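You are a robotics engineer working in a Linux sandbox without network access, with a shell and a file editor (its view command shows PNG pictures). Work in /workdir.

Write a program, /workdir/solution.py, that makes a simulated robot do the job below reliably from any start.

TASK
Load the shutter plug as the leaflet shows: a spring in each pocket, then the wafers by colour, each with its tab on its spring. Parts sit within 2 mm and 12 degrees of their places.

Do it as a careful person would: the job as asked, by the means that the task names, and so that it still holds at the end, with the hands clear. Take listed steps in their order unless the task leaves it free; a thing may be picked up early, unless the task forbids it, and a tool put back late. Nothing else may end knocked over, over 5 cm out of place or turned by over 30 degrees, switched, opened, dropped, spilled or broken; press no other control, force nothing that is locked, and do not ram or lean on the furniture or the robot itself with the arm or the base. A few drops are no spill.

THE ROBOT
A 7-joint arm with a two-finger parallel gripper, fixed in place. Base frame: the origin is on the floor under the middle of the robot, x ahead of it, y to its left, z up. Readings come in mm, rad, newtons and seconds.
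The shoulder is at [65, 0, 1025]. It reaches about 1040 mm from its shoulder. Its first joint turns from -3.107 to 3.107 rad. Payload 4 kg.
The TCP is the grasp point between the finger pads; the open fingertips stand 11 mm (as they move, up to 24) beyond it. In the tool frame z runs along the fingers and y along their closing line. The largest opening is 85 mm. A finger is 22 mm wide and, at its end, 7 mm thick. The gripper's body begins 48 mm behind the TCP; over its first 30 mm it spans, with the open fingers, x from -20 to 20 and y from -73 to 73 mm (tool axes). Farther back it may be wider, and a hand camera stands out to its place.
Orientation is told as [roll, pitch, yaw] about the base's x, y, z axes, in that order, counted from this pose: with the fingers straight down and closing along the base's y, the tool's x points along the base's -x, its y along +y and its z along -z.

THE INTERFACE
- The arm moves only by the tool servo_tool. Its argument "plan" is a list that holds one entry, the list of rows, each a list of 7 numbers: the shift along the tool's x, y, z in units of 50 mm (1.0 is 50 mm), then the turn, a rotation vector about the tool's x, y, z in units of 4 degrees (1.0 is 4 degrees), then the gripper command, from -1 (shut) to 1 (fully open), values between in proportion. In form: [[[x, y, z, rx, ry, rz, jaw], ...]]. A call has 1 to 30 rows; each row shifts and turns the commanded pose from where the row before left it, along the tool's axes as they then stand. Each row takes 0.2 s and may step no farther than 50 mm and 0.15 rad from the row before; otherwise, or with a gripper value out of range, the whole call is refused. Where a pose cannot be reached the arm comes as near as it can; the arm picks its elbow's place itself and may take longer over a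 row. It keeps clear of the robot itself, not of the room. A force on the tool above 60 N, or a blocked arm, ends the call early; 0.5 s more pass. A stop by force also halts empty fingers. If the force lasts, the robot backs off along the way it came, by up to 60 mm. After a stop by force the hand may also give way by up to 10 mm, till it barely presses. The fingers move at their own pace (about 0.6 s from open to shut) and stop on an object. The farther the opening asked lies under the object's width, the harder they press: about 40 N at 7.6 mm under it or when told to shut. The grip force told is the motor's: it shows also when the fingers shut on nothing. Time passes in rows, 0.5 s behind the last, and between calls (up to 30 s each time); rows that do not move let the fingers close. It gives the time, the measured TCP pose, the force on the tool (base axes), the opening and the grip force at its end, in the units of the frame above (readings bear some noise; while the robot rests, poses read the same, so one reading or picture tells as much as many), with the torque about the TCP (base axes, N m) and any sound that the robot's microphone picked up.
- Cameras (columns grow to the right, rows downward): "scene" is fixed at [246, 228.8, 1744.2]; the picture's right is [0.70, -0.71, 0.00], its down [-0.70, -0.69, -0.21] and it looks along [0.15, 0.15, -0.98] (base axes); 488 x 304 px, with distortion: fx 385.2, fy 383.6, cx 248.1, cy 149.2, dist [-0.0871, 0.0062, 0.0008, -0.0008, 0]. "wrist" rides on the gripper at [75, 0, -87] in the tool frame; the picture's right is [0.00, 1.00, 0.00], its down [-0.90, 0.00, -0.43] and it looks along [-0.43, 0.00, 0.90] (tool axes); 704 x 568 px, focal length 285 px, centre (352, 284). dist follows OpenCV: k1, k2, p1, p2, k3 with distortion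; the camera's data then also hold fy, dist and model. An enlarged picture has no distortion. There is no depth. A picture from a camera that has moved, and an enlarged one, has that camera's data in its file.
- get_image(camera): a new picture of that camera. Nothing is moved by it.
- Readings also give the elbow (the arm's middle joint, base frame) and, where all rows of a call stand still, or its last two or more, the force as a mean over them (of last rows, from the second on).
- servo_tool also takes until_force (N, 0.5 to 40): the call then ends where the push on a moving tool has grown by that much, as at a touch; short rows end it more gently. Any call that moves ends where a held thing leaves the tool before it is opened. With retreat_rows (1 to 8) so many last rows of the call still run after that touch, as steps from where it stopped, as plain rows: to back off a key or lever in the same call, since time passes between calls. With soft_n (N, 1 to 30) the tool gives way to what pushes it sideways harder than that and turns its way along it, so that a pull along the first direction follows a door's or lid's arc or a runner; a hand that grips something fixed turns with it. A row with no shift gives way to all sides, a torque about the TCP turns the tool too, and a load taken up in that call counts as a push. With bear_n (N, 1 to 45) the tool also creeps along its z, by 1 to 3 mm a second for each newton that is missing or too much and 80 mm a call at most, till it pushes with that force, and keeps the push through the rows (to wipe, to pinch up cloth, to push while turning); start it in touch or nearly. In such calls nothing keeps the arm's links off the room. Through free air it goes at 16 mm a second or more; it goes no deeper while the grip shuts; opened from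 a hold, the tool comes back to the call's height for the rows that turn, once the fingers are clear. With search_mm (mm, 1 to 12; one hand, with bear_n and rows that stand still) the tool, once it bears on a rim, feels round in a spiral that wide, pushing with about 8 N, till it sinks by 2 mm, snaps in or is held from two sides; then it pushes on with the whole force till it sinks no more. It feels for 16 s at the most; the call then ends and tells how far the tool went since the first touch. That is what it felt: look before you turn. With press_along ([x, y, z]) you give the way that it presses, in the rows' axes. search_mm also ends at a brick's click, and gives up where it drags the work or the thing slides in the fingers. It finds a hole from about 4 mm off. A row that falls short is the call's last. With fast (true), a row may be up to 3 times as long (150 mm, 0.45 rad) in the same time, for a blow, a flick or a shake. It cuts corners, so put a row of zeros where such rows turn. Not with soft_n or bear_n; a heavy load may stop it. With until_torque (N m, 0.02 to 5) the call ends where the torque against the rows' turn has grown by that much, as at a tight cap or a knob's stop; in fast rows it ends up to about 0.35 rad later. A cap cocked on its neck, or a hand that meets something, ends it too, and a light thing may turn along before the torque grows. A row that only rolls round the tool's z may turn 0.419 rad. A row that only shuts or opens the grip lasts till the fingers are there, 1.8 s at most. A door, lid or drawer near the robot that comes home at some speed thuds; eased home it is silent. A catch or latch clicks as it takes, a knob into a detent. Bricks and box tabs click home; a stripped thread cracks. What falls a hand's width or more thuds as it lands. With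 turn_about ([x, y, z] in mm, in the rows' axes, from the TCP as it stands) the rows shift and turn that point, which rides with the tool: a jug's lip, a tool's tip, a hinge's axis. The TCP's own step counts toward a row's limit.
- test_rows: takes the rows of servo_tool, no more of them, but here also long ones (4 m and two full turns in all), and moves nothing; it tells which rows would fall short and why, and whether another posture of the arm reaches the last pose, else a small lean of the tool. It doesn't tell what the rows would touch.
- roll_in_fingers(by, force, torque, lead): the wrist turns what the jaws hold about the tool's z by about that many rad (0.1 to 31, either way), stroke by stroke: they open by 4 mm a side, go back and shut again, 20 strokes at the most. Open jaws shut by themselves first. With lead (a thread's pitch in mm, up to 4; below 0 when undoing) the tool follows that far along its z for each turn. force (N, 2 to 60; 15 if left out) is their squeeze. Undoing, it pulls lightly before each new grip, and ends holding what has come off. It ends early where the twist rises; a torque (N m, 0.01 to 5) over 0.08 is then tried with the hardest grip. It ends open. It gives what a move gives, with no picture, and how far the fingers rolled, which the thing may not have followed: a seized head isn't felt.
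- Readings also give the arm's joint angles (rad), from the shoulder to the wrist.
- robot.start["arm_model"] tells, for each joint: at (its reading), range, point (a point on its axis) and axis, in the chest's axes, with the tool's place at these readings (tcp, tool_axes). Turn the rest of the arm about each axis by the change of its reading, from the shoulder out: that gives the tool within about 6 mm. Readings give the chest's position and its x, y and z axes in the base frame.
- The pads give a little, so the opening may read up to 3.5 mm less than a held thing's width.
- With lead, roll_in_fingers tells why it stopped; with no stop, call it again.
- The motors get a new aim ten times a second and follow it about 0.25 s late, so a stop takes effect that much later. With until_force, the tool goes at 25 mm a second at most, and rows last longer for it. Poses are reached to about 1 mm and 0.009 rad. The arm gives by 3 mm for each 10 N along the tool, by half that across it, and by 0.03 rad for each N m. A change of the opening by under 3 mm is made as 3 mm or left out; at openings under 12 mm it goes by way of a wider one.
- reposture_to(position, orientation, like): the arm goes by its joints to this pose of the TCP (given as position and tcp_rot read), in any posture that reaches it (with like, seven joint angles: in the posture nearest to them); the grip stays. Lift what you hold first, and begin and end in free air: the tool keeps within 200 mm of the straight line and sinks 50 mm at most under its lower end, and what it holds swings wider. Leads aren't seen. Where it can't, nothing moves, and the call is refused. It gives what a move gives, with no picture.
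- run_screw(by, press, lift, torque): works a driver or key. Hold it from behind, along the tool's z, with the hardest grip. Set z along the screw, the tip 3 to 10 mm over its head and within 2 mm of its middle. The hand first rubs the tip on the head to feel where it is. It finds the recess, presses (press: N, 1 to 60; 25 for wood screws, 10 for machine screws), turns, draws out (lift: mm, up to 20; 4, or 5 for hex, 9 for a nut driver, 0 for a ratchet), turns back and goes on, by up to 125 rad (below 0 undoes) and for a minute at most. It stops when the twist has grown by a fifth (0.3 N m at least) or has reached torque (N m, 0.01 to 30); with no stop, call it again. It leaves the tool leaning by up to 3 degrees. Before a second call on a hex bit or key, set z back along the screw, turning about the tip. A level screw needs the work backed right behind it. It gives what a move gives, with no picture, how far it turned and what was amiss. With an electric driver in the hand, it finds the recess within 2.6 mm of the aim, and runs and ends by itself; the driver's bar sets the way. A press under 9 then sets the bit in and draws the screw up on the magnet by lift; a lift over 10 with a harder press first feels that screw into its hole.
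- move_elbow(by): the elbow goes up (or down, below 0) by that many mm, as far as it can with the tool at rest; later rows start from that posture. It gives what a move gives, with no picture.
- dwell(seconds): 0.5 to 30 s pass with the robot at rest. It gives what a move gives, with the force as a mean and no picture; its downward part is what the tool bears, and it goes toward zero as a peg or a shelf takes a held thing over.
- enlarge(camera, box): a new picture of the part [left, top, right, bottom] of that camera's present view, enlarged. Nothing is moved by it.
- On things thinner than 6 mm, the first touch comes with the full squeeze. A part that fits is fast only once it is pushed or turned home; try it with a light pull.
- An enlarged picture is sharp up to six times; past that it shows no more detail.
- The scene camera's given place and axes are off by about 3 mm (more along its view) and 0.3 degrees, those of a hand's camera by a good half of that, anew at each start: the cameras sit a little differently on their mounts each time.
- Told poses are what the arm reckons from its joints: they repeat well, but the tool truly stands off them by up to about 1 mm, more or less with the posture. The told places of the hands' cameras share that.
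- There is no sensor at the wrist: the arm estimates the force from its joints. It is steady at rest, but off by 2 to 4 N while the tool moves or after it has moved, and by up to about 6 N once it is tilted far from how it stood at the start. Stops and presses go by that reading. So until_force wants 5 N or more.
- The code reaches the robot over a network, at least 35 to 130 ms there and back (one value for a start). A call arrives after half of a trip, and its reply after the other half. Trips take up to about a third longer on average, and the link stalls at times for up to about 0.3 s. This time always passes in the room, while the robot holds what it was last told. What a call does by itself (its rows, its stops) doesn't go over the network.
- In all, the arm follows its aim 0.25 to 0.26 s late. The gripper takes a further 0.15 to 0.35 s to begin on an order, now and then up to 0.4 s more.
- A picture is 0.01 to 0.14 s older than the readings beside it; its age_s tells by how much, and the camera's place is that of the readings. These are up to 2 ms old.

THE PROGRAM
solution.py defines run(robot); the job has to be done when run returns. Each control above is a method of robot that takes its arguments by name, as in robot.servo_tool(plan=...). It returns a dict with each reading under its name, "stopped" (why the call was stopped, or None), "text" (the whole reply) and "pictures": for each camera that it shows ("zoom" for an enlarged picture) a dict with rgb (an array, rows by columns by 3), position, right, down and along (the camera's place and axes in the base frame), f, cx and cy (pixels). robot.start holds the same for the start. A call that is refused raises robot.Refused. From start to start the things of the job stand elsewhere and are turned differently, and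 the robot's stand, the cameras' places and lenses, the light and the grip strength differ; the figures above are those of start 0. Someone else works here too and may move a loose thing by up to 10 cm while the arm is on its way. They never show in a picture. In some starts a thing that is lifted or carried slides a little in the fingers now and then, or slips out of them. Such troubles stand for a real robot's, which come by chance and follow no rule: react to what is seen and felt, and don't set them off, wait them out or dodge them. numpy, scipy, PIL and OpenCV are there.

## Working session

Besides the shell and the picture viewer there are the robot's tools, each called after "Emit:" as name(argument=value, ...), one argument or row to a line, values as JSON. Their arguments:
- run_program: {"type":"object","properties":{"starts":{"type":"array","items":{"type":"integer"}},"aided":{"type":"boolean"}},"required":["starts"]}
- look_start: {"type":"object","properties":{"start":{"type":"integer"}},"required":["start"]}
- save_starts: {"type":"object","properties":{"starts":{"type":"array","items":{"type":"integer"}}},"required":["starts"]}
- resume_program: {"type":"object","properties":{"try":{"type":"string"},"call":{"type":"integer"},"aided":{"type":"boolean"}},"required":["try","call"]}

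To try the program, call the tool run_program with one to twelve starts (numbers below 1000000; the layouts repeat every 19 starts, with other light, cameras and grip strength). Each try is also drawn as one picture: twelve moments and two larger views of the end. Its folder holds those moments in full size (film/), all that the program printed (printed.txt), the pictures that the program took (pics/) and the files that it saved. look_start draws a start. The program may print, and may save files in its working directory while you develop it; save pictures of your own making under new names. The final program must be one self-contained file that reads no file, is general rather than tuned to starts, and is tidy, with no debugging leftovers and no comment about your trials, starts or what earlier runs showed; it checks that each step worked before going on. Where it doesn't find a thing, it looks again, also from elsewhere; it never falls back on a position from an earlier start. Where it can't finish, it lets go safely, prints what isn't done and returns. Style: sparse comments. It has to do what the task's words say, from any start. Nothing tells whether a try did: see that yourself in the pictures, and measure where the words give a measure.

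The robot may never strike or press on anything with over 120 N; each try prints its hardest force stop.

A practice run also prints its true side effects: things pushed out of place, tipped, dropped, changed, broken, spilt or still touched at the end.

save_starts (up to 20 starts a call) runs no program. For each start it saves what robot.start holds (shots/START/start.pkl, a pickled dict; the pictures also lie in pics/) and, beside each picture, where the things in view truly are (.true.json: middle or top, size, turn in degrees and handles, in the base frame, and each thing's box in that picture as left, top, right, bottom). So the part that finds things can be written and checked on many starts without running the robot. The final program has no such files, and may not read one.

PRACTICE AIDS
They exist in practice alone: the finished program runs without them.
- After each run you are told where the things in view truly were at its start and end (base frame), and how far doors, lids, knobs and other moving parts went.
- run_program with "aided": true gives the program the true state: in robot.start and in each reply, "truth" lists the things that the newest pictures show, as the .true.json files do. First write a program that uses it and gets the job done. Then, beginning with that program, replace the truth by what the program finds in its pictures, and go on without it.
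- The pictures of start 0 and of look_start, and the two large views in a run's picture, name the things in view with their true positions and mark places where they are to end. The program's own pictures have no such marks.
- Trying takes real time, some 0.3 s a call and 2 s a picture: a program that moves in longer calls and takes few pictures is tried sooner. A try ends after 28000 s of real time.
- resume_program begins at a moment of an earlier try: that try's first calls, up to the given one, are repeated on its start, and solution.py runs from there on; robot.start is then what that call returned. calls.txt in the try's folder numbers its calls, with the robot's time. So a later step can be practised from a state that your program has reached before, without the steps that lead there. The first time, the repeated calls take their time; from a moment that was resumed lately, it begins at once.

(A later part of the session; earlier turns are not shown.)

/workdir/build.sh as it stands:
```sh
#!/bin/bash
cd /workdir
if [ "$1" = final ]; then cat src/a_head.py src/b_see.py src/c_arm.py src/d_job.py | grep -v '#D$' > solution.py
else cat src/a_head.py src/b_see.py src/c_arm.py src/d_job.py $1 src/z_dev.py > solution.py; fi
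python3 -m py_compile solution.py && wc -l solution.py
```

```bash
cd /workdir && sed -n 420,912p src/d_job.py
```

```text
        arm.grip(max(width - 5, 0))
        log('stray held', arm.gap)  #D
        self.check_hold(width, 1.8)
        arm.shift(0, 0, -15, 3, 0)
        self.set_down(place, self.held, heading)
        self.spots.insert(0, place)
        return True

    def next_spring(self):
        """Loads one more spring; False when all are in."""
        tag('check')  #D
        view, plug, yaw = self.inspect(self.yaw)
        states = pocket_states(view, plug, yaw, self.open)
        empty = self.empty = [slot for slot in SPRING_ORDER if states.get(slot) == 'empty']
        perched = [slot for slot in SPRING_ORDER if states.get(slot) == 'perched' and slot not in self.felt]
        if not perched and not empty:
            return False
        loaded = [(slot, POCKET_Y, 7.5) for slot in range(6) if states.get(slot, 'filled') == 'filled']
        loaded += [(slot, y, 12) for slot in self.seated for y in (-4, 0, 4)]
        if self.clear_spring(view, [plug + rz(yaw) @ [(k - 2.5) * PITCH, side_of(k) * y, z] for k, y, z in loaded]):
            return True
        if perched:
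            self.reseat_spring(perched[0])
        else:
            self.felt.discard(empty[0])
            self.seat_spring(empty[0], self.fetch_spring(len(empty)))
        return True

    def repeat(self, step):
        """Repeats a step till it finds nothing left to do."""
        self.misses = 0
        while self.misses < 20 and self.arm.reply['t'] < 6000:
            try:
                if self.missed is not None:
                    self.recover()
                if not step():
                    return
            except (Missed, ValueError, self.robot.Refused) as miss:
                print('Trying again:', miss)
                if not isinstance(miss, Missed): traceback.print_exc(file=sys.stdout)  #D
                log('MISSED', miss, self.arm.p, self.arm.gap, self.arm.reply['joint angles'])  #D
                self.misses += 1
                if self.missed is None:
                    self.missed = self.arm.p
        raise Unfinished('too many attempts failed')

    def let_go(self):
        """Backs off and puts down what is still held."""
        arm = self.arm
        arm.read(arm.reply, sync=True)
        arm.rise(arm.p[2] + 25)
        tag('missed'); arm.look(arm.at([5, 0, 35]), 200)  #D
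        if arm.gap > 1 and arm.reply['grasp_force'] > 5:
            self.missed, heading = self.free_place()
            self.set_down(self.missed, self.held, heading)

    def recover(self):
        """Frees the hand after a miss and looks for what may have fallen there."""
        self.let_go()
        self.arm.unwind()
        self.dismissed, self.rack = [], None
        if self.wood:
            self.survey(self.missed)
            self.spots.sort(key=lambda spot: np.linalg.norm((spot - self.missed)[:2]))
        self.missed = None

    def find_rack(self):
        self.arm.jaw, self.metals = 1.0, {}
        for x, y in ((80, 40), (120, 130), (80, -60), (-120, 40)):
            view, _ = self.overview(x, y)
            self.rack = find_rack(view, self.place(80, -40, RACK_HEIGHT - AXIS_HEIGHT), self.wood)
            log('rack', self.rack)  #D
            if self.rack:
                centre, yaw = self.rack
                self.rack = centre, self.yaw + (yaw - self.yaw + 90) % 180 - 90
                return
        raise Unfinished('the wafer rack was not found')

    def racked_wafer(self, metal):
        """(top, direction of the tab) of a wafer of this metal in the rack, or None; one that is askew is set aside."""
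        if self.rack is None:
            self.find_rack()
        self.arm.jaw = jaw_for(AJAR)
        for k in sorted(range(6), key=lambda k: self.metals.get(k) != metal):
            if self.metals.get(k, metal) != metal:
                continue
            centre, yaw = self.rack
            along = [(k - 2.5) * RACK_PITCH, 0, WAFER_TOP - RACK_HEIGHT]
            top = centre + rz(yaw) @ along
            tag('wafer')  #D
            found = wafer_from_above(self.look_down(top, CLOSE_LOOK, yaw - 90), top, yaw)
            log('wafer', k, found)  #D
            self.metals[k] = found and found[3]
            if found:
                top, yaw, tab = found[:3]
                self.rack = top - rz(yaw) @ along, yaw
                if self.metals[k] == metal:
                    self.metals[k] = None
                    if tab and all(np.linalg.norm(top - other) > 3 for other in self.askew):
                        return top, tab * rz(yaw)[:, 1]
                    return self.pull_wafer(top, yaw)

    def cradle_height(self, points):
        """How high the cradle, the plug and its wafers stand over the bench at these places."""
        x, y, _ = np.moveaxis((points - self.cradle) @ rz(self.yaw), -1, 0)
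        along, y = (points - self.plug) @ rz(self.yaw)[:, 0], abs(y)
        barrel = lambda radius: (y < radius) * (AXIS_HEIGHT + np.sqrt(np.maximum(radius ** 2 - y ** 2, 0)))
        plate = 8 * (abs(x) < PLATE[0]) * (y < PLATE[1])
        bolts = 12.5 * (np.hypot(abs(x) - 46, y - 22.5) < 5.3)
        walls = AXIS_HEIGHT * (abs(x - 2.2) < 20) * (y < 17.5)
        fork = 41 * (abs(x - 30) < 9) * (y < 11.5)
        wafers = (AXIS_HEIGHT + WAFER_SEAT) * np.isin(np.round(along / PITCH + 2.5), list(self.seated)) * (y < 6)
        return np.maximum.reduce([plate, bolts, walls, fork, wafers, barrel(PLUG_R) * (abs(along) < 23),
                                  barrel(13.3) * (abs(along + 26) < 3.5)])

    def sight_wafer(self, near, reach, metals, over=0):
        """Finds a loose wafer of one of these metals from three sides: (things round it, body, axes), or None."""
        self.arm.jaw = jaw_for(AJAR)
        tag('three', 3)  #D
        views = [self.look_down(near, CLOSE_LOOK, self.yaw - 90, 190, aside) for aside in ((0, 0), (85, 85), (85, -85))]
        seen = Outlines(views, near, self.bench, self.wood)
        for _ in range(3):
            seeds = seen.seeds(reach)
            seeds = seeds[seeds[:, 2] > over]
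            if len(seeds) < 20:
                break
            middle, turn, share = seen.fit(seeds)
            body = WAFER @ turn.T + middle
            log('pose', (middle - self.plug) @ rz(self.yaw) + [0, 0, 36], turn[2], share, len(seeds), metal_of(seen.colour(middle, turn), self.neutral))  #D
            if share < 0.72:
                break
            tops, others = self.things_round(seen, body)
            floors = tops[cKDTree(tops[:, :2]).query(body[:, :2], 21)[1], 2]
            under_ring = ((body - self.plug) @ rz(self.yaw)[:, 0] < -17) & (body[:, 2] < self.plug[2] - 13)
            sunk = ((floors.min(1) > body[:, 2] + 3) & ~(under_ring & self.on_cradle(body))).mean() > 0.12
            sure = share > 0.9 or middle[2] < self.bench + 22
            log('sunk', sunk, sure)  #D
            if sure and not sunk and metal_of(seen.colour(middle, turn), self.neutral) in metals:
                # A wafer that seems to lie a little under its support lies on it.
                under = np.median(floors[:, 0]) + 1 - middle[2]
                return np.vstack([tops, others]), body + under * (0 < under < 4) * UP, turn
            seen.erase(body)

    def things_round(self, seen, body):
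        """Points round a wafer: on the tops of bench, cradle and racks, and on other wafers."""
        flat = Map(seen.views[0], np.append(body.mean(0)[:2], self.bench + RACK_HEIGHT), 0, 45, 1.0)
        beside = lambda points: (abs((points - self.cradle) @ rz(self.yaw)[:, :2]) > PLATE + 4).any(-1)
        racks = flat.wider_than(flat.closed(flat.wider_than(self.wood.other(flat), 8), 16), 12) & beside(flat.points)
        tops, others = flat.points.copy(), seen.others(body)
        tops[..., 2] = self.bench + np.where(racks, RACK_HEIGHT, self.cradle_height(tops))
        return tops.reshape(-1, 3), others[beside(others)]

    def grip_from_above(self, things, body, yaw, x, faces):
        """Plans a grip from above with the part's middle at the tool's x: (depth, place of the tips, width)."""
        R = down(yaw)
        origin = body.mean(0) - x * R[:, 0]
        between = abs((body - origin) @ R[:, 0]) < 11
        if between.mean() < 0.3 or not self.can_work(origin, yaw):
            return -99, origin, 0
        body = body[between]
        across = (body - origin) @ R[:, 1]
        origin, width = origin + (across.max() + across.min()) / 2 * R[:, 1], np.ptp(across)
        along, out = abs((things - origin) @ R[:, :2]).T
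        swept = (along < 12.5) & (out > min(width, 14) / 2 - 1)
        # Above its tip a finger grows thicker.
        out = out - max(width + 6, AJAR) / 2
        clear = things[:, 2] - np.where(out < 8.5, 0, 1.8 * out - 12)
        tips = max(clear[swept].max(initial=self.bench), body[:, 2].min(), body[:, 2].max() - 12)
        sides = [body] if faces else [body[across < across.min() + 1], body[across > across.max() - 1]]
        return min(side[:, 2].max() for side in sides) - tips, np.append(origin[:2], tips), width

    def reach_round(self, body, tips, width, yaw):
        """Brings the open fingers down on both sides of a loose part, as far as they can go."""
        arm, over = self.arm, np.append(tips[:2], body[:, 2].max() + 4)
        arm.jaw = jaw_for(max(width + 6, AJAR))
        self.move(over + 6 * UP, [0, 0, TIP], yaw)
        arm.align([0, 0, TIP], over)
        arm.touch((0, 0, 2), over[2] - tips[2] + 4, False)
        tag('flat'); arm.look(body.mean(0), 160)  #D
        x, _, z = ((body - arm.p) @ arm.R).T
        self.held = np.array([(x.max() + x.min()) / 2, 0, max(z.max(), TIP)])

    def best_wafer_grip(self, things, body, turn):
        """(depth, place of the tips, width, yaw, what is pinched: 0 its sides, 1 its ends, 2 its faces) of the best grip."""
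        grips = []
        for axis, square, x in product(range(3), (-90, 90), range(-12, 13, 2)):
            if abs(turn[2, axis]) < 0.75:
                yaw = bearing(turn[:, axis]) + square
                depth, tips, width = self.grip_from_above(things, body, yaw, x, axis == 2)
                # The narrow ends slip from under the fingertips unless these reach well past them.
                depth -= 2.5 * (axis == 1)
                merit = (3 * np.clip(depth - 1.2, -9, 0) + min(depth, 8) / 4 + (0, -2, 1)[axis]
                         + turn[:, 1] @ down(yaw)[:, 0] / 2 - abs(x + 2) / 8 + self.chance.uniform(0, 0.1 * self.misses))
                grips.append((merit, depth, tips, width, yaw, axis))
        return max(grips, key=lambda grip: grip[0])[1:]

    def drag_wafer(self, things, body):
        """Draws a wafer away from what keeps the fingers from it, with the shut fingertips pressed on it."""
        arm, top = self.arm, body[body[:, 2] > body[:, 2].max() - 3].mean(0)
        walls = cKDTree(things[things[:, 2] > top[2], :2])
        room = lambda points, most: min(walls.query(points[:, :2])[0].min(), most)
        pad = np.array([(u, v, 0) for u in range(-11, 12, 2) for v in range(-7, 8, 2)])
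        plans = []
        for yaw, x, (u, v) in product(range(0, 360, 15), (0, 8, -8), ((1, 0), (-1, 0), (0, 1), (0, -1))):
            R = down(yaw)
            if self.can_work(top, yaw):
                clear = min(room(top + (pad + [s * u - x, s * v, 0]) @ R.T, 2.5) for s in (0, 10, 20))
                gain = sum(room(body + R @ [s * u, s * v, 0], 10) for s in (4, 10, 20))
                plans.append((20 * clear + gain - abs(x) / 4 + self.chance.uniform(0, self.misses), clear, yaw, x, u, v))
        _, clear, yaw, x, u, v = max(plans)
        log('drag', clear, yaw, x, down(yaw) @ [u, v, 0] @ rz(self.yaw))  #D
        if clear < 1.5:
            raise Missed('the fingers have no room at the wafer')
        arm.jaw = -1.0
        self.move(top + 30 * UP, [x, 0, TIP], yaw)
        arm.align([x, 0, TIP], top + 12 * UP)
        arm.touch((0, 0, 2), 20)
        tag('drag'); arm.look(top, 160)  #D
        if arm.at([0, 0, TIP])[2] > body[:, 2].max() + 2.5:
            raise Missed('something is in the way of the fingers')
        arm.shift(0, 0, 1)
        for _ in range(4):
            if arm.shift(5 * u, 5 * v, 0, 2) @ [u, v, 0] > 2.5:
                break
        tag('drag'); arm.look(top, 160)  #D
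        arm.shift(0, 0, -15, 5)
        return top + down(yaw) @ [12 * u, 12 * v, 0]

    def regrip_flat(self, middle, side):
        """Lays a wafer that is held flat on the cradle's plate, its top overhanging, and takes it anew aslant.

        Its top lies toward that side of the tool's x. Gives its lower end's place in the tool.
        """
        arm, along = self.arm, rz(self.yaw)[:, 0]
        on_edge = [middle + side * (11 - OVERHANG), 0, TIP]
        self.move(self.ledge + 14 * UP, on_edge, self.yaw + 90 - 90 * side)
        arm.align(on_edge, self.ledge + 6 * UP)
        arm.touch((0, 0, 2), 12)
        log('laid', (arm.at(on_edge) - self.ledge) @ rz(self.yaw), arm.gap)  #D
        foot = arm.at(on_edge) + (22 - OVERHANG) * along + UP
        arm.grip(22)
        tag('prop'); arm.look(self.ledge, 160)  #D
        on_edge = [9.5 - OVERHANG, 0, TIP]
        self.move(self.ledge + 14 * UP, on_edge, self.yaw, LEAN - 92)
        arm.align(on_edge, self.ledge + 6 * UP)
        arm.touch((1, 0, 2), 12)
        tag('prop'); arm.look(self.ledge, 160)  #D
        arm.grip(9)
        log('regrip', (arm.at(on_edge) - self.ledge) @ rz(self.yaw), arm.gap)  #D
        tag('prop'); arm.look(self.ledge, 160)  #D
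        self.check_hold(14.0, 1.5)
        foot = arm.R.T @ (foot - arm.p) * [1, 0, 1]
        arm.shift(-4, 0, -10)
        return foot

    def shift_wafer(self, things, body, turn, place, heading):
        """Brings a loose wafer one step nearer to standing free; gives its new place."""
        arm = self.arm
        depth, tips, width, yaw, pinch = self.best_wafer_grip(things, body, turn)
        log('shift', depth, tips - body.mean(0), width, yaw, pinch)  #D
        if depth < 0.8:
            return self.drag_wafer(things, body)
        self.reach_round(body, tips, width, yaw)
        top, body, middle = turn[:, 1] @ arm.R, (body - arm.p) @ arm.R, self.held[0]
        if pinch == 2:
            arm.grip(0)
        holds = 1.2 < arm.gap < width + 2 if pinch == 2 else arm.pinch(width)
        tilt = np.degrees(np.arctan2(top[0], -top[2]))
        log('flat held', arm.gap, arm.at([0, 0, TIP]) - tips, 'tilt', tilt, middle)  #D
        if not holds or arm.shift(0, 0, -8)[2] < -5:
            arm.grip(arm.gap + 10)
            raise Missed('the fingers do not hold the wafer')
        if pinch == 0 and abs(arm.gap - 14) < 1 and abs(abs(tilt) - 90) < 10 and abs(middle) < 6:
            foot, lean = self.regrip_flat(middle, np.sign(tilt)), LEAN
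        else:
            lean = min(tilt, LEAN) if -35 < tilt < (110 if pinch else 50) else LEAN if abs(tilt) > 135 else 0
            lean *= pinch != 1
            up = down(heading, lean)[2]
            lowest = min((body @ up).min(), CORNER @ up, CORNER * [-1, 1, 1] @ up)
            foot = (body.mean(0) + up * (lowest - body.mean(0) @ up)) * [1, 0, 1]
        self.set_down(place, foot, heading, lean)
        return place

    def loose_wafer(self, spot, slot):
        """(top, direction of the tab) once the slot's wafer at this spot stands ready to be taken, or None."""
        free = None
        for _ in range(10):
            self.arm.unwind()
            found = self.sight_wafer(np.append(spot[:2], self.bench + 15), 12, [CODE[slot]])
            if found is None:
                if free:
                    self.survey(spot)
                return None
            things, body, turn = found
            self.spots = []
            if turn[2, 1] > 0.985:
                if self.grip_from_above(things, body, bearing(-side_of(slot) * turn[:, 0]), 4, True)[0] > WAFER_GRIP:
                    return (body - WAFER @ turn.T)[0] + 11 * turn[:, 1], turn[:, 0]
            free = free or self.free_place()
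            spot = self.shift_wafer(things, body, turn, *free)
        raise Missed('the wafer does not stand up')

    def clear_plug(self):
        """Takes away a wafer that lies on the plug or its cradle; False if there is none."""
        found = self.sight_wafer(self.place(3, 0, 0), 36, CODE, self.plug[2] - 3)
        if found:
            self.spots.insert(0, self.shift_wafer(*found, *self.free_place()))
        return bool(found)

    def fetch_wafer(self, slot):
        """Takes up the slot's wafer by its faces; gives the place of its lower end in the tool."""
        arm, offset = self.arm, np.array([4.0, 0, TIP - WAFER_GRIP])
        found, stale = None, self.rack is not None
        while found is None:
            loose = bool(self.spots)
            if loose:
                self.dismissed.append(self.spots.pop(0))
                found = self.loose_wafer(self.dismissed[-1], slot)
            else:
                found = self.racked_wafer(CODE[slot])
                if found or self.spots:
                    continue
                if stale:
                    self.rack, stale = None, False
                else:
                    self.survey_on(f'{CODE[slot]} wafer')
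        self.dismissed = []
        top, tab = found
        self.move(top + (WAFER_GRIP + 9) * UP, offset, bearing(-side_of(slot) * tab))
        if loose: tag('lpre'); arm.look(top); log('ltop', top)  #D
        if not loose:
            tag('pre')  #D
            seen, share = wafer_from_side(arm.look(top), top, arm.R, 45)
            log('side', (seen - top) @ arm.R, share)  #D
            if share < 0.5 or np.linalg.norm(seen - top) > 3.5:
                self.askew.append(top)
                raise Missed('the wafer is not where it was')
            top = seen
        arm.align(offset, top + (WAFER_GRIP + 4) * UP)
        if not arm.lower(7, WAFER_GRIP - 3):
            raise Missed('something is in the way of the fingers')
        held = self.held = arm.R.T @ (top - 22 * UP - arm.p) * [1, 0, 1]
        arm.grip(0)
        log('held', held, arm.gap)  #D
        self.check_hold(2.0)
        arm.shift(0, 0, -15, 3, 0)
        return held

    def seat_wafer(self, slot, held):
        """Sets the wafer's end into its slot, as far as the fingers clear the others, and lets it down."""
        arm = self.arm
        goal = lambda: self.place((slot - 2.5) * PITCH, -0.17 - 0.28 * side_of(slot), 17.5)
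        self.move(goal() + 8 * UP, held, self.yaw - 90)
        self.check_hold(2.0)
        tag('wheld')  #D
        self.follow_plug(arm.look(self.place((slot - 2.5) * PITCH, 0, 10)))
        for across, along in ((0, 0), (0.6, 0), (-0.6, 0), (0, 0.5), (0, -0.5), (1.2, 0), (-1.2, 0)):
            arm.align(held + [across, along, 0], goal())
            log('slot', slot, across, along, (arm.at(held) - self.plug) @ rz(self.yaw))  #D
            if arm.lower(*np.diff(np.round(np.linspace(0, self.tips_over_seat() - 2, 6)))):
                log('release', (arm.at(held) - self.plug) @ rz(self.yaw), self.tips_over_seat())  #D
                arm.shift(0, 0, -2)
                tag('wrel'); arm.look(self.place((slot - 2.5) * PITCH, 0, 10))  #D
                arm.grip(AJAR)
                arm.shift(0, 0, -14, 4)
                return self.press_down(slot)
            log('blocked at', (arm.at(held) - self.plug) @ rz(self.yaw))  #D
            if arm.at(held)[2] < self.plug[2] + 7:
                # It stands on the spring, which a stroke toward the pocket sets upright.
                arm.stroke(2 * side_of(slot))
            arm.shift(0, 0, -round(goal()[2] - arm.at(held)[2] + 2))
            tag('wblock'); arm.look(self.place((slot - 2.5) * PITCH, 0, 10))  #D
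            self.check_hold(2.0)
        raise Missed('the wafer does not go into its slot')

    def seat_of(self, slot):
        return self.place((slot - 2.5) * PITCH, 0, WAFER_SEAT)

    def tips_over_seat(self):
        return self.arm.at([0, 0, TIP])[2] - self.plug[2] - WAFER_SEAT

    def press_down(self, slot):
        """Brings the shut fingertips down to where a seated wafer's top is, in case it has stuck on its way."""
        arm = self.arm
        tag('wcheck'); arm.look(arm.at([4, 0, 40]))  #D
        arm.grip(0)
        for _ in range(3):
            way = round(self.tips_over_seat() - 0.3)
            if way < 1 or arm.lower(*[3] * (way // 3), *[1] * (way % 3)):
                break
            log('stuck', self.tips_over_seat())  #D
            # Drawing its top toward the tab levers its foot off the pocket's floor.
            arm.stroke(3 * side_of(slot))
        log('pressed', self.tips_over_seat())  #D
        stuck = self.tips_over_seat() > 1.6
        arm.shift(0, 0, -20, 5, 0)
        if stuck:
            return self.pull_wafer(self.seat_of(slot), self.yaw)
        self.seated.add(slot)
        self.open = [other for other in self.open if other != slot]

    def press_again(self, slot):
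        self.move(self.seat_of(slot) + 19 * UP, [4, 0, TIP], self.yaw - 90)
        self.press_down(slot)

    def press_raised(self):
        """Presses down a wafer that is seen to stand higher than the others; False if there is none."""
        tag('level')  #D
        view = self.look_down(self.place(0, 0, 11), CLOSE_LOOK, self.yaw, 150, (0, -130))
        ends = wafer_ends(view, self.plug, self.yaw)
        log('ends', ends, ends.max() - np.median(ends))  #D
        if ends.max() < np.median(ends) + 1.2:
            return False
        self.misses += 3
        self.press_again(int(ends.argmax()))
        return True

    def pull_wafer(self, top, yaw):
        """Takes a wafer that is not right out of its slot, in the plug or the rack, and sets it on the bench."""
        arm, offset = self.arm, np.array([0, 0, TIP])
        place, heading = self.free_place()
        arm.grip(9)
        self.move(top + 26 * UP, offset, yaw - 90)
        arm.align(offset, top + 20 * UP)
        arm.touch((0, 0, 2), 40)
        self.held = offset + [0, 0, 20]
        arm.grip(0)
        log('pulled', arm.gap, arm.at(offset) - top)  #D
        self.check_hold(2.0)
        arm.shift(0, 0, -30, 3, 0)
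        self.set_down(place, self.held, heading)
        self.spots.insert(0, place)

    def next_wafer(self):
        """Loads one more wafer, or takes out one that is wrong; False when all are in or a spring is missing."""
        tag('slots')  #D
        view, plug, yaw = self.inspect(self.yaw - 90)
        states = slot_states(view, plug, yaw, plug_grey(view, plug, yaw))
        log('tabs', states)  #D
        self.open = [slot for slot in range(6) if states[slot] is None]
        self.seated -= set(self.open)
        odd = any(states[slot] != ((CODE[slot], True) if slot in self.seated else None) for slot in range(6))
        if odd and self.clear_plug():
            return True
        for slot in range(6):
            if states[slot] not in (None, (CODE[slot], True)):
                self.pull_wafer(self.seat_of(slot), self.yaw)
                return True
            if states[slot] and slot not in self.seated:
                self.press_again(slot)
                return True
        self.empty = [slot for slot, state in pocket_states(view, plug, yaw, self.open).items() if state == 'empty']
        if self.empty:
            return False
        if not self.open:
            return self.press_raised()
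        self.seat_wafer(self.open[0], self.fetch_wafer(self.open[0]))
        return True

    def work(self):
        self.repeat(self.get_bearings)
        self.repeat(self.next_spring)
        self.repeat(lambda: self.measure_plug(self.yaw - 90, 20))
        for _ in range(3):
            self.search_for(patches, 16, tiles_round(100, -60))
            self.repeat(self.next_wafer)
            if not self.empty:
                self.move(self.place(0, 0, 40), [10, 0, TIP], self.yaw); tag('end'); self.arm.look(self.place(0, 0, 10))  #D
                return
            self.search_for(glints, 10, tiles_round(0, -60))
            self.repeat(self.next_spring)
        raise Unfinished('the springs do not stay in')

    def withdraw(self):
        """Leaves the hand empty and well above the bench."""
        for step in (self.let_go, lambda: self.arm.rise(READY[2])):
            try:
                step()
            except (Missed, ValueError, self.robot.Refused) as problem:
                print('While withdrawing:', problem)


def run(robot):
    job = Job(robot)
    try:
        job.work()
        print('Done: six springs and six wafers are in.')
    except Exception as problem:
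        if not isinstance(problem, Unfinished): traceback.print_exc(file=sys.stdout)  #D
        springs = [slot + 1 for slot in sorted(job.empty)]
        wafers = [slot + 1 for slot in range(6) if slot not in job.seated]
        print(f'Not done ({problem}). Counted from the blue end, springs {springs} and wafers {wafers} are not in.')
    job.withdraw()
```

```bash
cd /workdir && cat src/b_see.py
```

```text
class Map:
    """A picture laid flat on the level plane through centre; its axes are turned by yaw."""

    def __init__(self, view, centre, yaw, half, res):
        self.centre, self.axes, self.res = np.array(centre, float), rz(yaw)[:, :2], res
        self.mid = np.round(np.broadcast_to(half, 2) / res)
        cols, rows = np.meshgrid(np.arange(2 * self.mid[0] + 1), np.arange(2 * self.mid[1] + 1))
        self.points = self.place(np.stack([cols, rows], -1))
        shrink = res * view.f[0] / np.linalg.norm(self.centre - view.at)
        self.rgb = view.sample(self.points, blur(view.rgb, 0.4 * shrink) if shrink > 1.3 else None)
        self.grey = self.rgb.mean(2)
        self.seen = view.inside(self.points)

    def place(self, cell):
        return self.centre + (np.asarray(cell) - self.mid) * self.res @ self.axes.T

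    def away(self, point):
        return np.linalg.norm((self.points - point)[..., :2], axis=-1)

    def disc(self, width):
        return cv2.getStructuringElement(cv2.MORPH_ELLIPSE, (int(width / self.res) | 1,) * 2)

    def wider_than(self, mask, width):
        return cv2.morphologyEx(mask.astype(np.uint8), cv2.MORPH_OPEN, self.disc(width)) > 0

    def closed(self, mask, width):
        return cv2.morphologyEx(mask.astype(np.uint8), cv2.MORPH_CLOSE, self.disc(width)) > 0

    def broad(self, mask, width):
        """The parts of a mask that are wider than this, with their fringes."""
        return cv2.dilate(self.wider_than(mask, width).astype(np.uint8), self.disc(width / 2)) > 0


def warmth(rgb):
    return np.log((rgb[..., 0] + 4) / (rgb[..., 2] + 4))


def peaks(score, least, apart, most=40):
    """Local maxima as (score, [column, row]), the best first."""
    score, found = score.copy(), []
    while len(found) < most:
        _, top, _, cell = cv2.minMaxLoc(score)
        if top < least:
            break
        found.append((top, np.array(cell, float)))
        cv2.circle(score, cell, int(apart), -1e9, -1)
    return found


def turned(shape, deg, half, res):
    """A square template of shape(x, y), turned by deg."""
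    t = np.arange(-round(half / res), round(half / res) + 1) * res
    x, y = np.meshgrid(t, t)
    c, s = np.cos(np.radians(deg)), np.sin(np.radians(deg))
    return shape(c * x + s * y, c * y - s * x).astype(np.float32)


def best_turn(img, shape, angles, half, res, allowed=None):
    """(score, cell, angle) where the turned template answers most strongly."""
    best = (-np.inf, None, None)
    for deg in angles:
        score = cv2.filter2D(img, -1, turned(shape, deg, half, res), borderType=cv2.BORDER_REPLICATE)
        _, top, _, cell = cv2.minMaxLoc(score, None if allowed is None else allowed.astype(np.uint8))
        if top > best[0]:
            best = (top, np.array(cell, float), deg)
    return best


def contrast(inner, outer):
    """A template that gives the mean over inner less the mean over the rest of outer."""
    rest = outer & ~inner
    return inner / inner.sum() - rest / rest.sum()


def cradle_spots(pic, bench):
    """Places within reach where the fixed camera shows a small thing of the cradle's green, the clearest first."""
    view = View(pic, pic['position'], np.transpose([pic['right'], pic['down'], pic['along']]))
    flat = Map(view, [0, 0, bench + 15], 0, 950, 5)
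    green = np.uint8(128 + 100 * np.log((flat.rgb[..., 1] + 4) / (flat.rgb[..., 0] + 4)).clip(-1, 1))
    score = (blur(np.float32(green), 3) - cv2.medianBlur(green, 31)) * flat.seen
    return [flat.place(cell) for _, cell in peaks(score * (abs(flat.away(flat.centre) - 640) < 240), 14, 30, 2)]


def blue_spots(view, bench):
    """Places that may be the plug's blue end, the nearest to the robot first."""
    flat = Map(view, np.append(view.at[:2], bench + 45), 0, 450, 1.5)
    blue = (warmth(flat.rgb) < -0.55) & (flat.rgb[..., 2] > 45) & flat.seen
    count, _, stats, cells = cv2.connectedComponentsWithStats(blue.astype(np.uint8))
    spots = [flat.place(cells[k]) for k in range(1, count) if 40 < stats[k, cv2.CC_STAT_AREA] * flat.res ** 2 < 600]
    return sorted(spots, key=np.linalg.norm)


def slid_by(view, plug, yaw):
    """How far the plug has slid along its axis, told by the rim of its blue end; None if that is not seen."""
    flat = Map(view, plug + PLUG_R * UP, yaw, (45, 2), 0.1)
    blue = np.flatnonzero(((warmth(flat.rgb) < -0.55) & flat.seen).mean(0) > 0.5)
    return (blue[-1] - flat.mid[0]) * flat.res + 22.7 if len(blue) > 10 else None


def slot_pattern(x, y):
    holes = np.zeros(x.shape, bool)
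    for slot in range(6):
        dx = x - (slot - 2.5) * PITCH
        holes |= (abs(dx) < 1.3) & (abs(y) < 6) | (np.hypot(dx, y - side_of(slot) * POCKET_Y) < 2.3)
    return contrast(holes, (abs(x) < 21) & (abs(y) < 10.5))


def plug_grey(view, plug, yaw):
    return np.median(Map(view, plug + 9 * UP, yaw, (20, 9), 0.3).rgb.reshape(-1, 3), axis=0)


def rough_plug(view, ring):
    """Centre and yaw of the slot pattern beside the blue end."""
    flat = Map(view, ring, 0, 60, 0.4)
    _, cell, yaw = best_turn(-np.log(flat.grey + 12), slot_pattern, range(0, 180, 3), 24, flat.res,
                             abs(flat.away(ring) - 26) < 10)
    centre = flat.place(cell)
    if (centre - ring) @ rz(yaw)[:, 0] < 0:
        yaw -= 180
    return centre - 9 * UP, yaw


class Wood:
    """Tells the bench top from the things on it by its colour."""

    def __init__(self, rgb, neutral):
        self.neutral, warm = neutral, warmth(rgb)
        wood = warm > np.percentile(warm, 70) - 0.2
        self.warm, self.grey = np.median(warm[wood]), np.median(rgb.mean(-1)[wood])

    def level(self, flat):
        """The bench's brightness in this picture."""
        wood = (abs(warmth(flat.rgb) - self.warm) < 0.15) & (flat.grey > 0.5 * self.grey) & flat.seen
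        return np.median(flat.grey[wood]) if wood.mean() > 0.03 else self.grey

    def other(self, flat):
        rgb = blur(flat.rgb, 0.8)
        return ((warmth(rgb) < self.warm - 0.27) | (rgb.mean(2) < 0.4 * self.level(flat))) & flat.seen

    def dark(self, flat):
        return self.other(flat) & (flat.grey < 0.85 * self.level(flat))

    def metal(self, flat):
        """From 0 to 1, how much each cell looks like copper, brass or lit steel."""
        rgb, level = blur(flat.rgb, 0.7), self.level(flat)
        grey, warm = rgb.mean(2), warmth(rgb) - self.warm
        around = np.maximum(cv2.medianBlur(grey.astype(np.uint8), int(32 / flat.res) | 1), level)
        green = np.log((rgb[..., 1] + 4) / (rgb[..., 0] + 4) * self.neutral[0] / self.neutral[1])
        lit = np.maximum((grey / level - 0.8) / 0.2, np.where(flat.broad(warm < -0.2, 9), 0.35, 1))
        steel = np.minimum.reduce([(-warm - 0.1) / 0.2, lit, (0.1 - green) / 0.04])
        steel *= ~flat.broad((warm < -0.2) & (lit > 0.35), 9)
        bright = np.minimum((grey / around - 1.13) / 0.14, (0.2 - green) / 0.04)
        return np.maximum.reduce([(warm - 0.2) / 0.15, steel, bright]).clip(0, 1).astype(np.float32) * flat.seen

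    def paper(self, flat):
        paper = (warmth(flat.rgb) < self.warm - 0.2) & (flat.grey > 1.15 * self.level(flat)) & flat.seen
        return flat.wider_than(paper, 13)


def wire(flat, wood):
    """How much each cell stands out as fine bright wire."""
    return cv2.morphologyEx(blur(flat.rgb[..., 2], 0.6), cv2.MORPH_TOPHAT, flat.disc(1.7)) / wood.grey


def glints(flat, wood):
    return blur(wire(flat, wood), 1.3 / flat.res) / 0.04


def patches(flat, wood):
    metal = wood.metal(flat) > 0.7
    return blur(np.float32(metal & ~flat.broad(metal, 7.5)), 3.5 / flat.res) / 0.12


def spots_in(view, bench, wood, sign, apart):
    """Places on the bench, away from the leaflet, where the sign of a part reaches 1."""
    middle = view.lift(view.at + view.ray(np.array(view.grey.shape[::-1]) / 2), bench + 8)
    flat = Map(view, middle, 0, 0.68 * (view.at[2] - bench) * 704 / view.f[0], 0.33)
    score, paper = sign(flat, wood) * view.inside(flat.points, 8), wood.paper(flat)
    spots = [flat.place(cell) for _, cell in peaks(score, 1, apart / flat.res, 25)]
    return [spot for spot in spots if paper[(flat.away(spot) < 35) & flat.seen].mean() < 0.08]


def ring_at(view, near, reach):
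    """Centre of the coil seen end-on at the height of near, and how clearly it shows."""
    flat = Map(view, near, 0, reach + 4, 0.08)
    img = np.log(blur(flat.rgb[..., 2], 0.8) + 12)
    shape = lambda x, y: contrast(abs(np.hypot(x, y) - 1.8) < 0.27, abs(np.hypot(x, y) - 1.8) < 0.85)
    _, cell, _ = best_turn(img, shape, [0], 2.8, flat.res, flat.away(near) < reach)
    a = np.radians(np.arange(0, 360, 10))
    band = lambda *radii: np.mean([map_coordinates(img, cell[::-1, None] + r / flat.res * np.array(
        [np.sin(a), np.cos(a)]), order=1) for r in radii], axis=0)
    rise = band(1.65, 1.8, 1.95) - (band(0.9, 1.1) + band(2.4, 2.6)) / 2
    return flat.place(cell), np.percentile(rise, 25)


def coil_at(view, near, reach, wood, ignore=()):
    """Centre and yaw of a spring that lies on its side, and how clearly it shows."""
    flat = Map(view, near, 0, reach + 9, 0.15)
    fine = wire(flat, wood).clip(0, 0.2)
    for point in ignore:
        fine[flat.away(view.lift(point, near[2])) < 2.8] = 0
    shape = lambda x, y: contrast((abs(x) < 5.5) & (abs(y) < 2.1), (abs(x) < 7.5) & (abs(y) < 4.1))
    score, cell, yaw = best_turn(fine, shape, range(0, 180, 3), 8.6, flat.res, flat.away(near) < reach)
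    return flat.place(cell), yaw, score


def spring_at(view, floor, reach, wood):
    """(middle of its top, None) of a standing spring, (middle, yaw) of a lying one, or None."""
    top, clear = ring_at(view, floor + SPRING_TOP * UP, reach)
    middle, yaw, score = coil_at(view, floor + 2 * UP, reach, wood)
    log('ring', top, round(clear, 2), 'coil', middle, yaw, round(score, 3))  #D
    if clear > 0.3:
        return top, None
    return (middle, yaw) if score > 0.06 else None


def height_of(view, point, other_view, other_point):
    """The height at which two lines of sight pass each other."""
    rays = np.array([point - view.at, other_view.at - other_point]).T
    return (view.at + rays[:, 0] * np.linalg.lstsq(rays, other_view.at - view.at, rcond=None)[0][0])[2]


def pocket_shine(view, top):
    """How bright a ring in a pocket's mouth is beside the plug round it."""
    flat = Map(view, top, 0, 8, 0.1)
    img = np.log(flat.grey + 12)
    a = np.radians(np.arange(0, 360, 10))
    cells = np.mgrid[-8:9, -8:9].reshape(2, -1, 1) + flat.mid[0] + 1.8 / flat.res * np.array([[np.sin(a)], [np.cos(a)]])
    return np.percentile(map_coordinates(img, cells, order=1), 25, axis=1).max() - np.median(img)


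def pocket_states(view, plug, yaw, slots):
    """By slot, how its pocket is: 'empty', 'filled', or 'perched' for a spring that has not sunk in."""
    tops = [plug + rz(yaw) @ [(slot - 2.5) * PITCH, side_of(slot) * POCKET_Y, 7.5] for slot in slots]
    rings = [ring_at(view, top, 3) for top in tops]
    offsets = np.reshape([ring - top for (ring, _), top in zip(rings, tops)], (-1, 3))
    seen = np.array([clear > 0.17 for _, clear in rings])
    shift = np.median(offsets[seen], axis=0) if seen.sum() > 2 else np.zeros(3)
    log('pockets', np.array([pocket_shine(view, top + shift) for top in tops]), np.array([r[1] for r in rings]), np.linalg.norm(offsets - shift, axis=1))  #D
    return {slot: 'empty' if pocket_shine(view, top + shift) < -0.32 else 'filled' if np.linalg.norm(off - shift) < 1.3
            else 'perched' for slot, top, off in zip(slots, tops, offsets)}


def room_map(flat, things):
    """Gives the distance of points from the nearest thing in a map; below 0 inside one."""
    room = flat.res * (distance_transform_edt(~things) - distance_transform_edt(things))
    if not things.any():
        room[:] = 99
    cell = lambda points: ((points - flat.centre) @ flat.axes / flat.res + flat.mid)[..., ::-1].T
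    return lambda points: map_coordinates(room, cell(np.atleast_2d(points)), order=1, mode='nearest')


def leaflet_area(flat, wood):
    """The part of a map that the standing leaflet covers."""
    paper = wood.paper(flat).astype(np.uint8)
    area = np.zeros_like(paper)
    paper[flat.points[..., :2] @ unit(flat.centre[:2]) < np.linalg.norm(flat.centre[:2])] = 0
    if paper.any():
        cv2.fillConvexPoly(area, cv2.convexHull(cv2.findNonZero(paper)), 1)
    return area > 0


def front_edge(flat):
    """The y, in the map's axes, at which the bench ends toward the robot."""
    rows = np.percentile(flat.grey[:int(flat.mid[1])], 70, axis=1)
    return (gaussian_filter1d(rows, 1.5, order=1).argmax() - flat.mid[1]) * flat.res


RACK_HEIGHT, RACK_PITCH, WAFER_TOP = 19.0, 28.0, 34.0


def rack_shape(x, y):
    ends = contrast((abs(abs(x) - 76) < 10) & (abs(y) < 18), (abs(abs(x) - 81) < 15) & (abs(y) < 28))
    return (ends + contrast((abs(x) < 86) & (abs(y) < 18), (abs(x) < 96) & (abs(y) < 28))) / 2


def find_rack(view, near, wood):
    """Centre of the top and yaw of the long dark wafer rack, or None."""
    flat = Map(view, near, 0, 330, 2.0)
    dark = flat.closed(wood.dark(flat), 18).astype(np.float32)
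    on_bench = blur((flat.seen & ~wood.other(flat)).astype(np.float32), 60 / flat.res) > 0.4
    _, cell, yaw = best_turn(dark, rack_shape, range(0, 180, 4), 101, flat.res, on_bench)
    score, cell, yaw = best_turn(dark, rack_shape, np.arange(yaw - 3, yaw + 3.1), 101, flat.res,
                                 flat.away(flat.place(cell)) < 15)
    log('rack score', score)  #D
    return (flat.place(cell), yaw) if score > 0.62 else None


def metal_of(rgb, neutral):
    """Names a wafer's colour, given a grey thing's colour in the same light."""
    r, g, b = np.log((np.asarray(rgb) + 3) / (np.asarray(neutral) + 3))
    if r - b < 0.35:
        return 'steel'
    return 'copper' if r - g > 0.45 * (r - b) else 'brass'


def wafer_from_above(view, near, yaw):
    """The wafer in the rack near a place: (top's middle, yaw, side of its tab or 0 if it is askew, metal) or None."""
    flat = Map(view, near, yaw, 20, 0.2)
    neutral = np.median(flat.rgb[flat.away(near) < 10], axis=0)
    bright = np.log((flat.rgb + 8) / (neutral + 8)).max(2).clip(0, 0.4)
    shape = lambda x, y: contrast((abs(x) < 1) & (abs(y) < 7), (abs(x) < 2.2) & (abs(y) < 8.3))
    score, cell, turn = best_turn(bright, shape, range(-12, 13, 2), 9, flat.res,
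                                  (blur(bright, 4 / flat.res) < 0.15) & (flat.away(near) < 10))
    if score < 0.15:
        return None
    rows = [(s, y, -s, 0) for s in (-1, 1) for y in np.arange(-6.5, 6.6, 0.5)]
    rows = np.array(rows + [(x, s * 7.0, 0, -s) for s in (-1, 1) for x in np.arange(-0.6, 0.61, 0.15)])
    points, steps = np.insert(rows[:, :2], 2, -1.5, axis=1), np.insert(rows[:, 2:], 2, 0, axis=1)
    x, share = fit_edges(view, lambda x: (points @ rz(x[3]).T + x[:3], steps @ rz(x[3]).T),
                         [*flat.place(cell), yaw + turn], 0, np.array([0, 0, 30, 0]), view.rgb.max(2))
    if share < 0.3:
        return None
    centre, yaw = x[:3], x[3]
    # The tab shifts the outline toward one edge of the rack.
    probes = np.array([[(u, s * 17.6, RACK_HEIGHT - WAFER_TOP) for u in range(-8, 9)] for s in (1, -1)])
    probes = probes @ rz(yaw).T + centre
    beyond = abs(np.median(warmth(view.sample(probes)), axis=1) - warmth(neutral)) > 0.25
    tab = np.sign((np.where(beyond, 1, -1) * view.inside(probes).all(1)) @ [1, -1])
    ends = view.sample(np.array([[(0, y, -1.5) for y in (-9.5, -8.5, 8.5, 9.5)]]) @ rz(yaw).T + centre)
    tab *= np.log((ends + 8) / (neutral + 8)).max() < 0.35
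    top = Map(view, centre, yaw, (0.6, 6.6), 0.1).rgb.reshape(-1, 3)
    top = np.median(top[np.argsort(top.max(1))[:len(top) // 2]], axis=0)
    return centre - tab * 1.3 * rz(yaw)[:, 1], yaw, tab, metal_of(top, neutral)


def wafer_from_side(view, top, R, reach):
    """Fits a standing wafer seen edge-on, R's x pointing to the camera; gives its top's middle and the share."""
    rows = [(x, s, 0.3, 0, -s) for s in (-1, 1) for x in np.arange(-5, 5.1, 0.5)]
    rows = np.array(rows + [(s * 5.7, y, 1.2, -s, 0) for s in (-1, 1) for y in np.arange(-0.6, 0.61, 0.06)])
    points, steps = rows[:, :3] @ R.T, rows[:, 3:] @ R[:, :2].T
    found, share = fit_edges(view, lambda x: (points + view.lift(x, top[2]), steps), top, reach, 0.01, view.rgb.max(2))
    return view.lift(found, top[2]), share


def slot_states(view, plug, yaw, neutral):
    """For each slot: None if it is empty, else its wafer's metal and whether the tab lies on the spring."""
    def patch(slot, y, z, half):
        centre = plug + rz(yaw) @ [(slot - 2.5) * PITCH, side_of(slot) * y, z]
        return Map(view, centre, yaw, half, 0.1).rgb.reshape(-1, 3) / neutral.max()

    states = []
    for slot in range(6):
        top = np.median(np.vstack([patch(slot, y, 12.4, (0.5, 0.8)) for y in (-4.4, 4.4)]), axis=0)
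        tab = np.percentile(patch(slot, POCKET_Y, 7.5, 0.9).max(1), 65)
        log('slot', slot, top.max(), tab)  #D
        states.append((metal_of(top * neutral.max(), neutral), tab > 0.8) if top.max() > 0.6 else None)
    return states


def wafer_ends(view, plug, yaw):
    """For each slot, how far across the plug its wafer's outline reaches in a slanting view; a raised one's goes farther."""
    ends = []
    for slot in range(6):
        flat = Map(view, plug + rz(yaw) @ [(slot - 2.5) * PITCH, 8, 11.8], yaw, (3.8, 4), 0.1)
        img = np.log(blur(flat.rgb, 2) + 12)
        ridge = np.minimum(*(abs(img[:, 26:-26] - flank).max(2) for flank in (img[:, :-52], img[:, 52:])))
        ends.append(4 + flat.res * (ridge.max(1) > 0.13).sum() + 0.3 * side_of(slot))
    return np.array(ends)


def wafer_surface():
    """(points, normals scaled by area) of a wafer: x toward the tab, y toward the top, z across its faces."""
    rim = np.array([(2.6, -11), (5.7, -9.8), (5.7, 4.6), (8.5, 4.6), (8.5, 5.4), (5.7, 7.2), (5.7, 9.8), (2.6, 11),
                    (-2.6, 11), (-5.7, 9.8), (-5.7, -9.8), (-2.6, -11)], np.float32)
    window = np.array([(2.55, -5.2), (-2.55, -5.2), (-2.55, 8), (2.55, 8)], np.float32)
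    rows = [(x, y, z, 0, 0, 2.4 * z) for x in (-4.9, -3.35, -1.3, 1.3, 3.35, 4.9) for y in np.linspace(-10, 10, 14)
            for z in (-1, 1) if abs(x) > 2 or not -5.2 < y < 8]
    rows += [(x, y, z, 0, 0, 3 * z) for x, y in ((6.4, 5.2), (6.4, 6.2), (7.6, 5.2)) for z in (-1, 1)]
    for loop in (rim, window):
        for a, b in zip(loop, np.roll(loop, -1, axis=0)):
            count = int(np.ceil(np.linalg.norm(b - a) / 2))
            area = 2 * (b - a)[::-1] * [1, -1] / count
            rows += [(*(a + (b - a) * (k + 0.5) / count), 0, *area, 0) for k in range(count)]
    rows = np.array(rows, np.float32)
    return rows[:, :3], rows[:, 3:]


WAFER, WAFER_NORMALS = wafer_surface()


class Outlines:
    """The outlines of small metal things in several views of a place."""

    def __init__(self, views, near, bench, wood):
        self.views, self.near, self.bench = views, near, bench
        self.flats = [Map(view, near, 0, 60, 0.25) for view in views]
        self.masks = [wood.metal(flat) for flat in self.flats]
        self.whole = [mask.copy() for mask in self.masks]
        self.raised = self.flats[0].wider_than(wood.other(self.flats[0]), 12)[self.flats[0].away(near) < 25].any()

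    def space(self, half, height):
        grid = np.moveaxis(np.mgrid[-half:half + 1, -half:half + 1, 1:height + 1], 0, -1)
        return grid.reshape(-1, height, 3) + [*self.near[:2], self.bench]

    def seeds(self, half):
        """The points of space that show as metal in all views."""
        grid = self.space(half, 56)
        return grid[self.read(grid, self.masks).min(0) > 0.6]

    def others(self, body):
        """The points of space that show as metal in all views, and beside this wafer in most of them."""
        grid = self.space(36, int(WAFER_TOP))
        return grid[(self.read(grid, self.whole).min(0) > 0.6) & (self.read(grid, self.covers(body)).sum(0) < 1.5)]

    def covers(self, body):
        """What a wafer hides in each view."""
        covers = [np.zeros_like(mask) for mask in self.masks]
        for view, flat, cover in zip(self.views, self.flats, covers):
            cells = [(view.lift(point, self.near[2]) - self.near)[:2] / flat.res + flat.mid for point in body]
            cv2.fillConvexPoly(cover, cv2.convexHull(np.int32(cells)), 1)
        return [cv2.dilate(cover, flat.disc(3)) for cover, flat in zip(covers, self.flats)]

    def read(self, points, images):
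        """What each view's image shows at these points."""
        values = []
        for view, flat, img in zip(self.views, self.flats, images):
            at = (view.at - self.near).astype(np.float32)
            rays = (points - view.at).astype(np.float32)
            u, v = ((at[k] - rays[..., k] * at[2] / rays[..., 2]) / flat.res + int(flat.mid[k]) for k in (0, 1))
            values.append(cv2.remap(img, u, v, cv2.INTER_LINEAR))
        return np.array(values)

    def show(self, middles, turns, images):
        """For wafers in these poses, by view and surface point: its area, how far it faces up, what is seen there."""
        areas = [((unit(view.at - middles)[:, None] @ turns)[:, 0] @ WAFER_NORMALS.T).clip(0) for view in self.views]
        lit = (1.5 * turns[:, 2] @ unit(WAFER_NORMALS).T).clip(0, 1)
        return np.array(areas), lit, self.read(WAFER @ turns.transpose(0, 2, 1) + middles[:, None], images)

    def fit(self, seeds, count=1500):
        """(middle, axes, share of its lit outline that is metal) of the wafer that fits best through the seeds."""
        rng, turns = np.random.default_rng(0), Rot.random(count, random_state=0)
        middles = rng.choice(seeds, count) - turns.apply(rng.choice(WAFER, count))
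        flips = Rot.from_rotvec(np.vstack([np.zeros((9, 3)), np.pi * np.eye(3)]))
        for step in np.geomspace(2.5, 0.06, 16):
            masks, scores = [blur(mask, 0.7 + 1.5 * step) for mask in self.masks], np.full(count, -np.inf)
            for _ in range(int(np.clip(6000 / count, 5, 25))):
                size = step * rng.uniform(0, 1.5, (count, 1))
                moved = middles + size * rng.normal(size=(count, 3))
                spun = Rot.from_rotvec(0.15 * size * rng.normal(size=(count, 3))) * turns * flips[rng.integers(12, size=count)]
                rest = self.bench - (spun.as_matrix()[:, 2] @ WAFER.T).min(1)
                moved[:, 2] = moved[:, 2].clip(rest - 0.5, rest + (50 if self.raised else 1.2))
                areas, lit, metal = self.show(moved, spun.as_matrix(), masks)
                score = (areas * (0.6 + 0.4 * lit) * (metal - 0.15 - 0.35 * lit)).sum((0, 2))
                better = score > scores
                middles[better], turns[better], scores[better] = moved[better], spun[better], score[better]
            count = max(count * 2 // 3, 20)
            keep = np.argsort(-scores)[:count]
            middles, turns = middles[keep], turns[keep]
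        areas, lit, metal = self.show(middles[:1], turns[:1].as_matrix(), self.masks)
        return middles[0], turns[0].as_matrix(), (areas * lit * metal).sum() / (areas * lit).sum()

    def erase(self, body):
        for mask, cover in zip(self.masks, self.covers(body)):
            mask[cover > 0] = 0.3

    def colour(self, middle, turn):
        areas, lit, rgb = self.show(middle[None], turn[None], [flat.rgb for flat in self.flats])
        rgb = rgb[areas * lit > 0.4]
        return np.median(rgb[(rgb.max(1) <= max(240, rgb.max(1).min()))], axis=0)
```

```bash
cd /workdir && rm -rf src_056 && cp -r src src_056 && ./build.sh
```

```text
1792 solution.py
```

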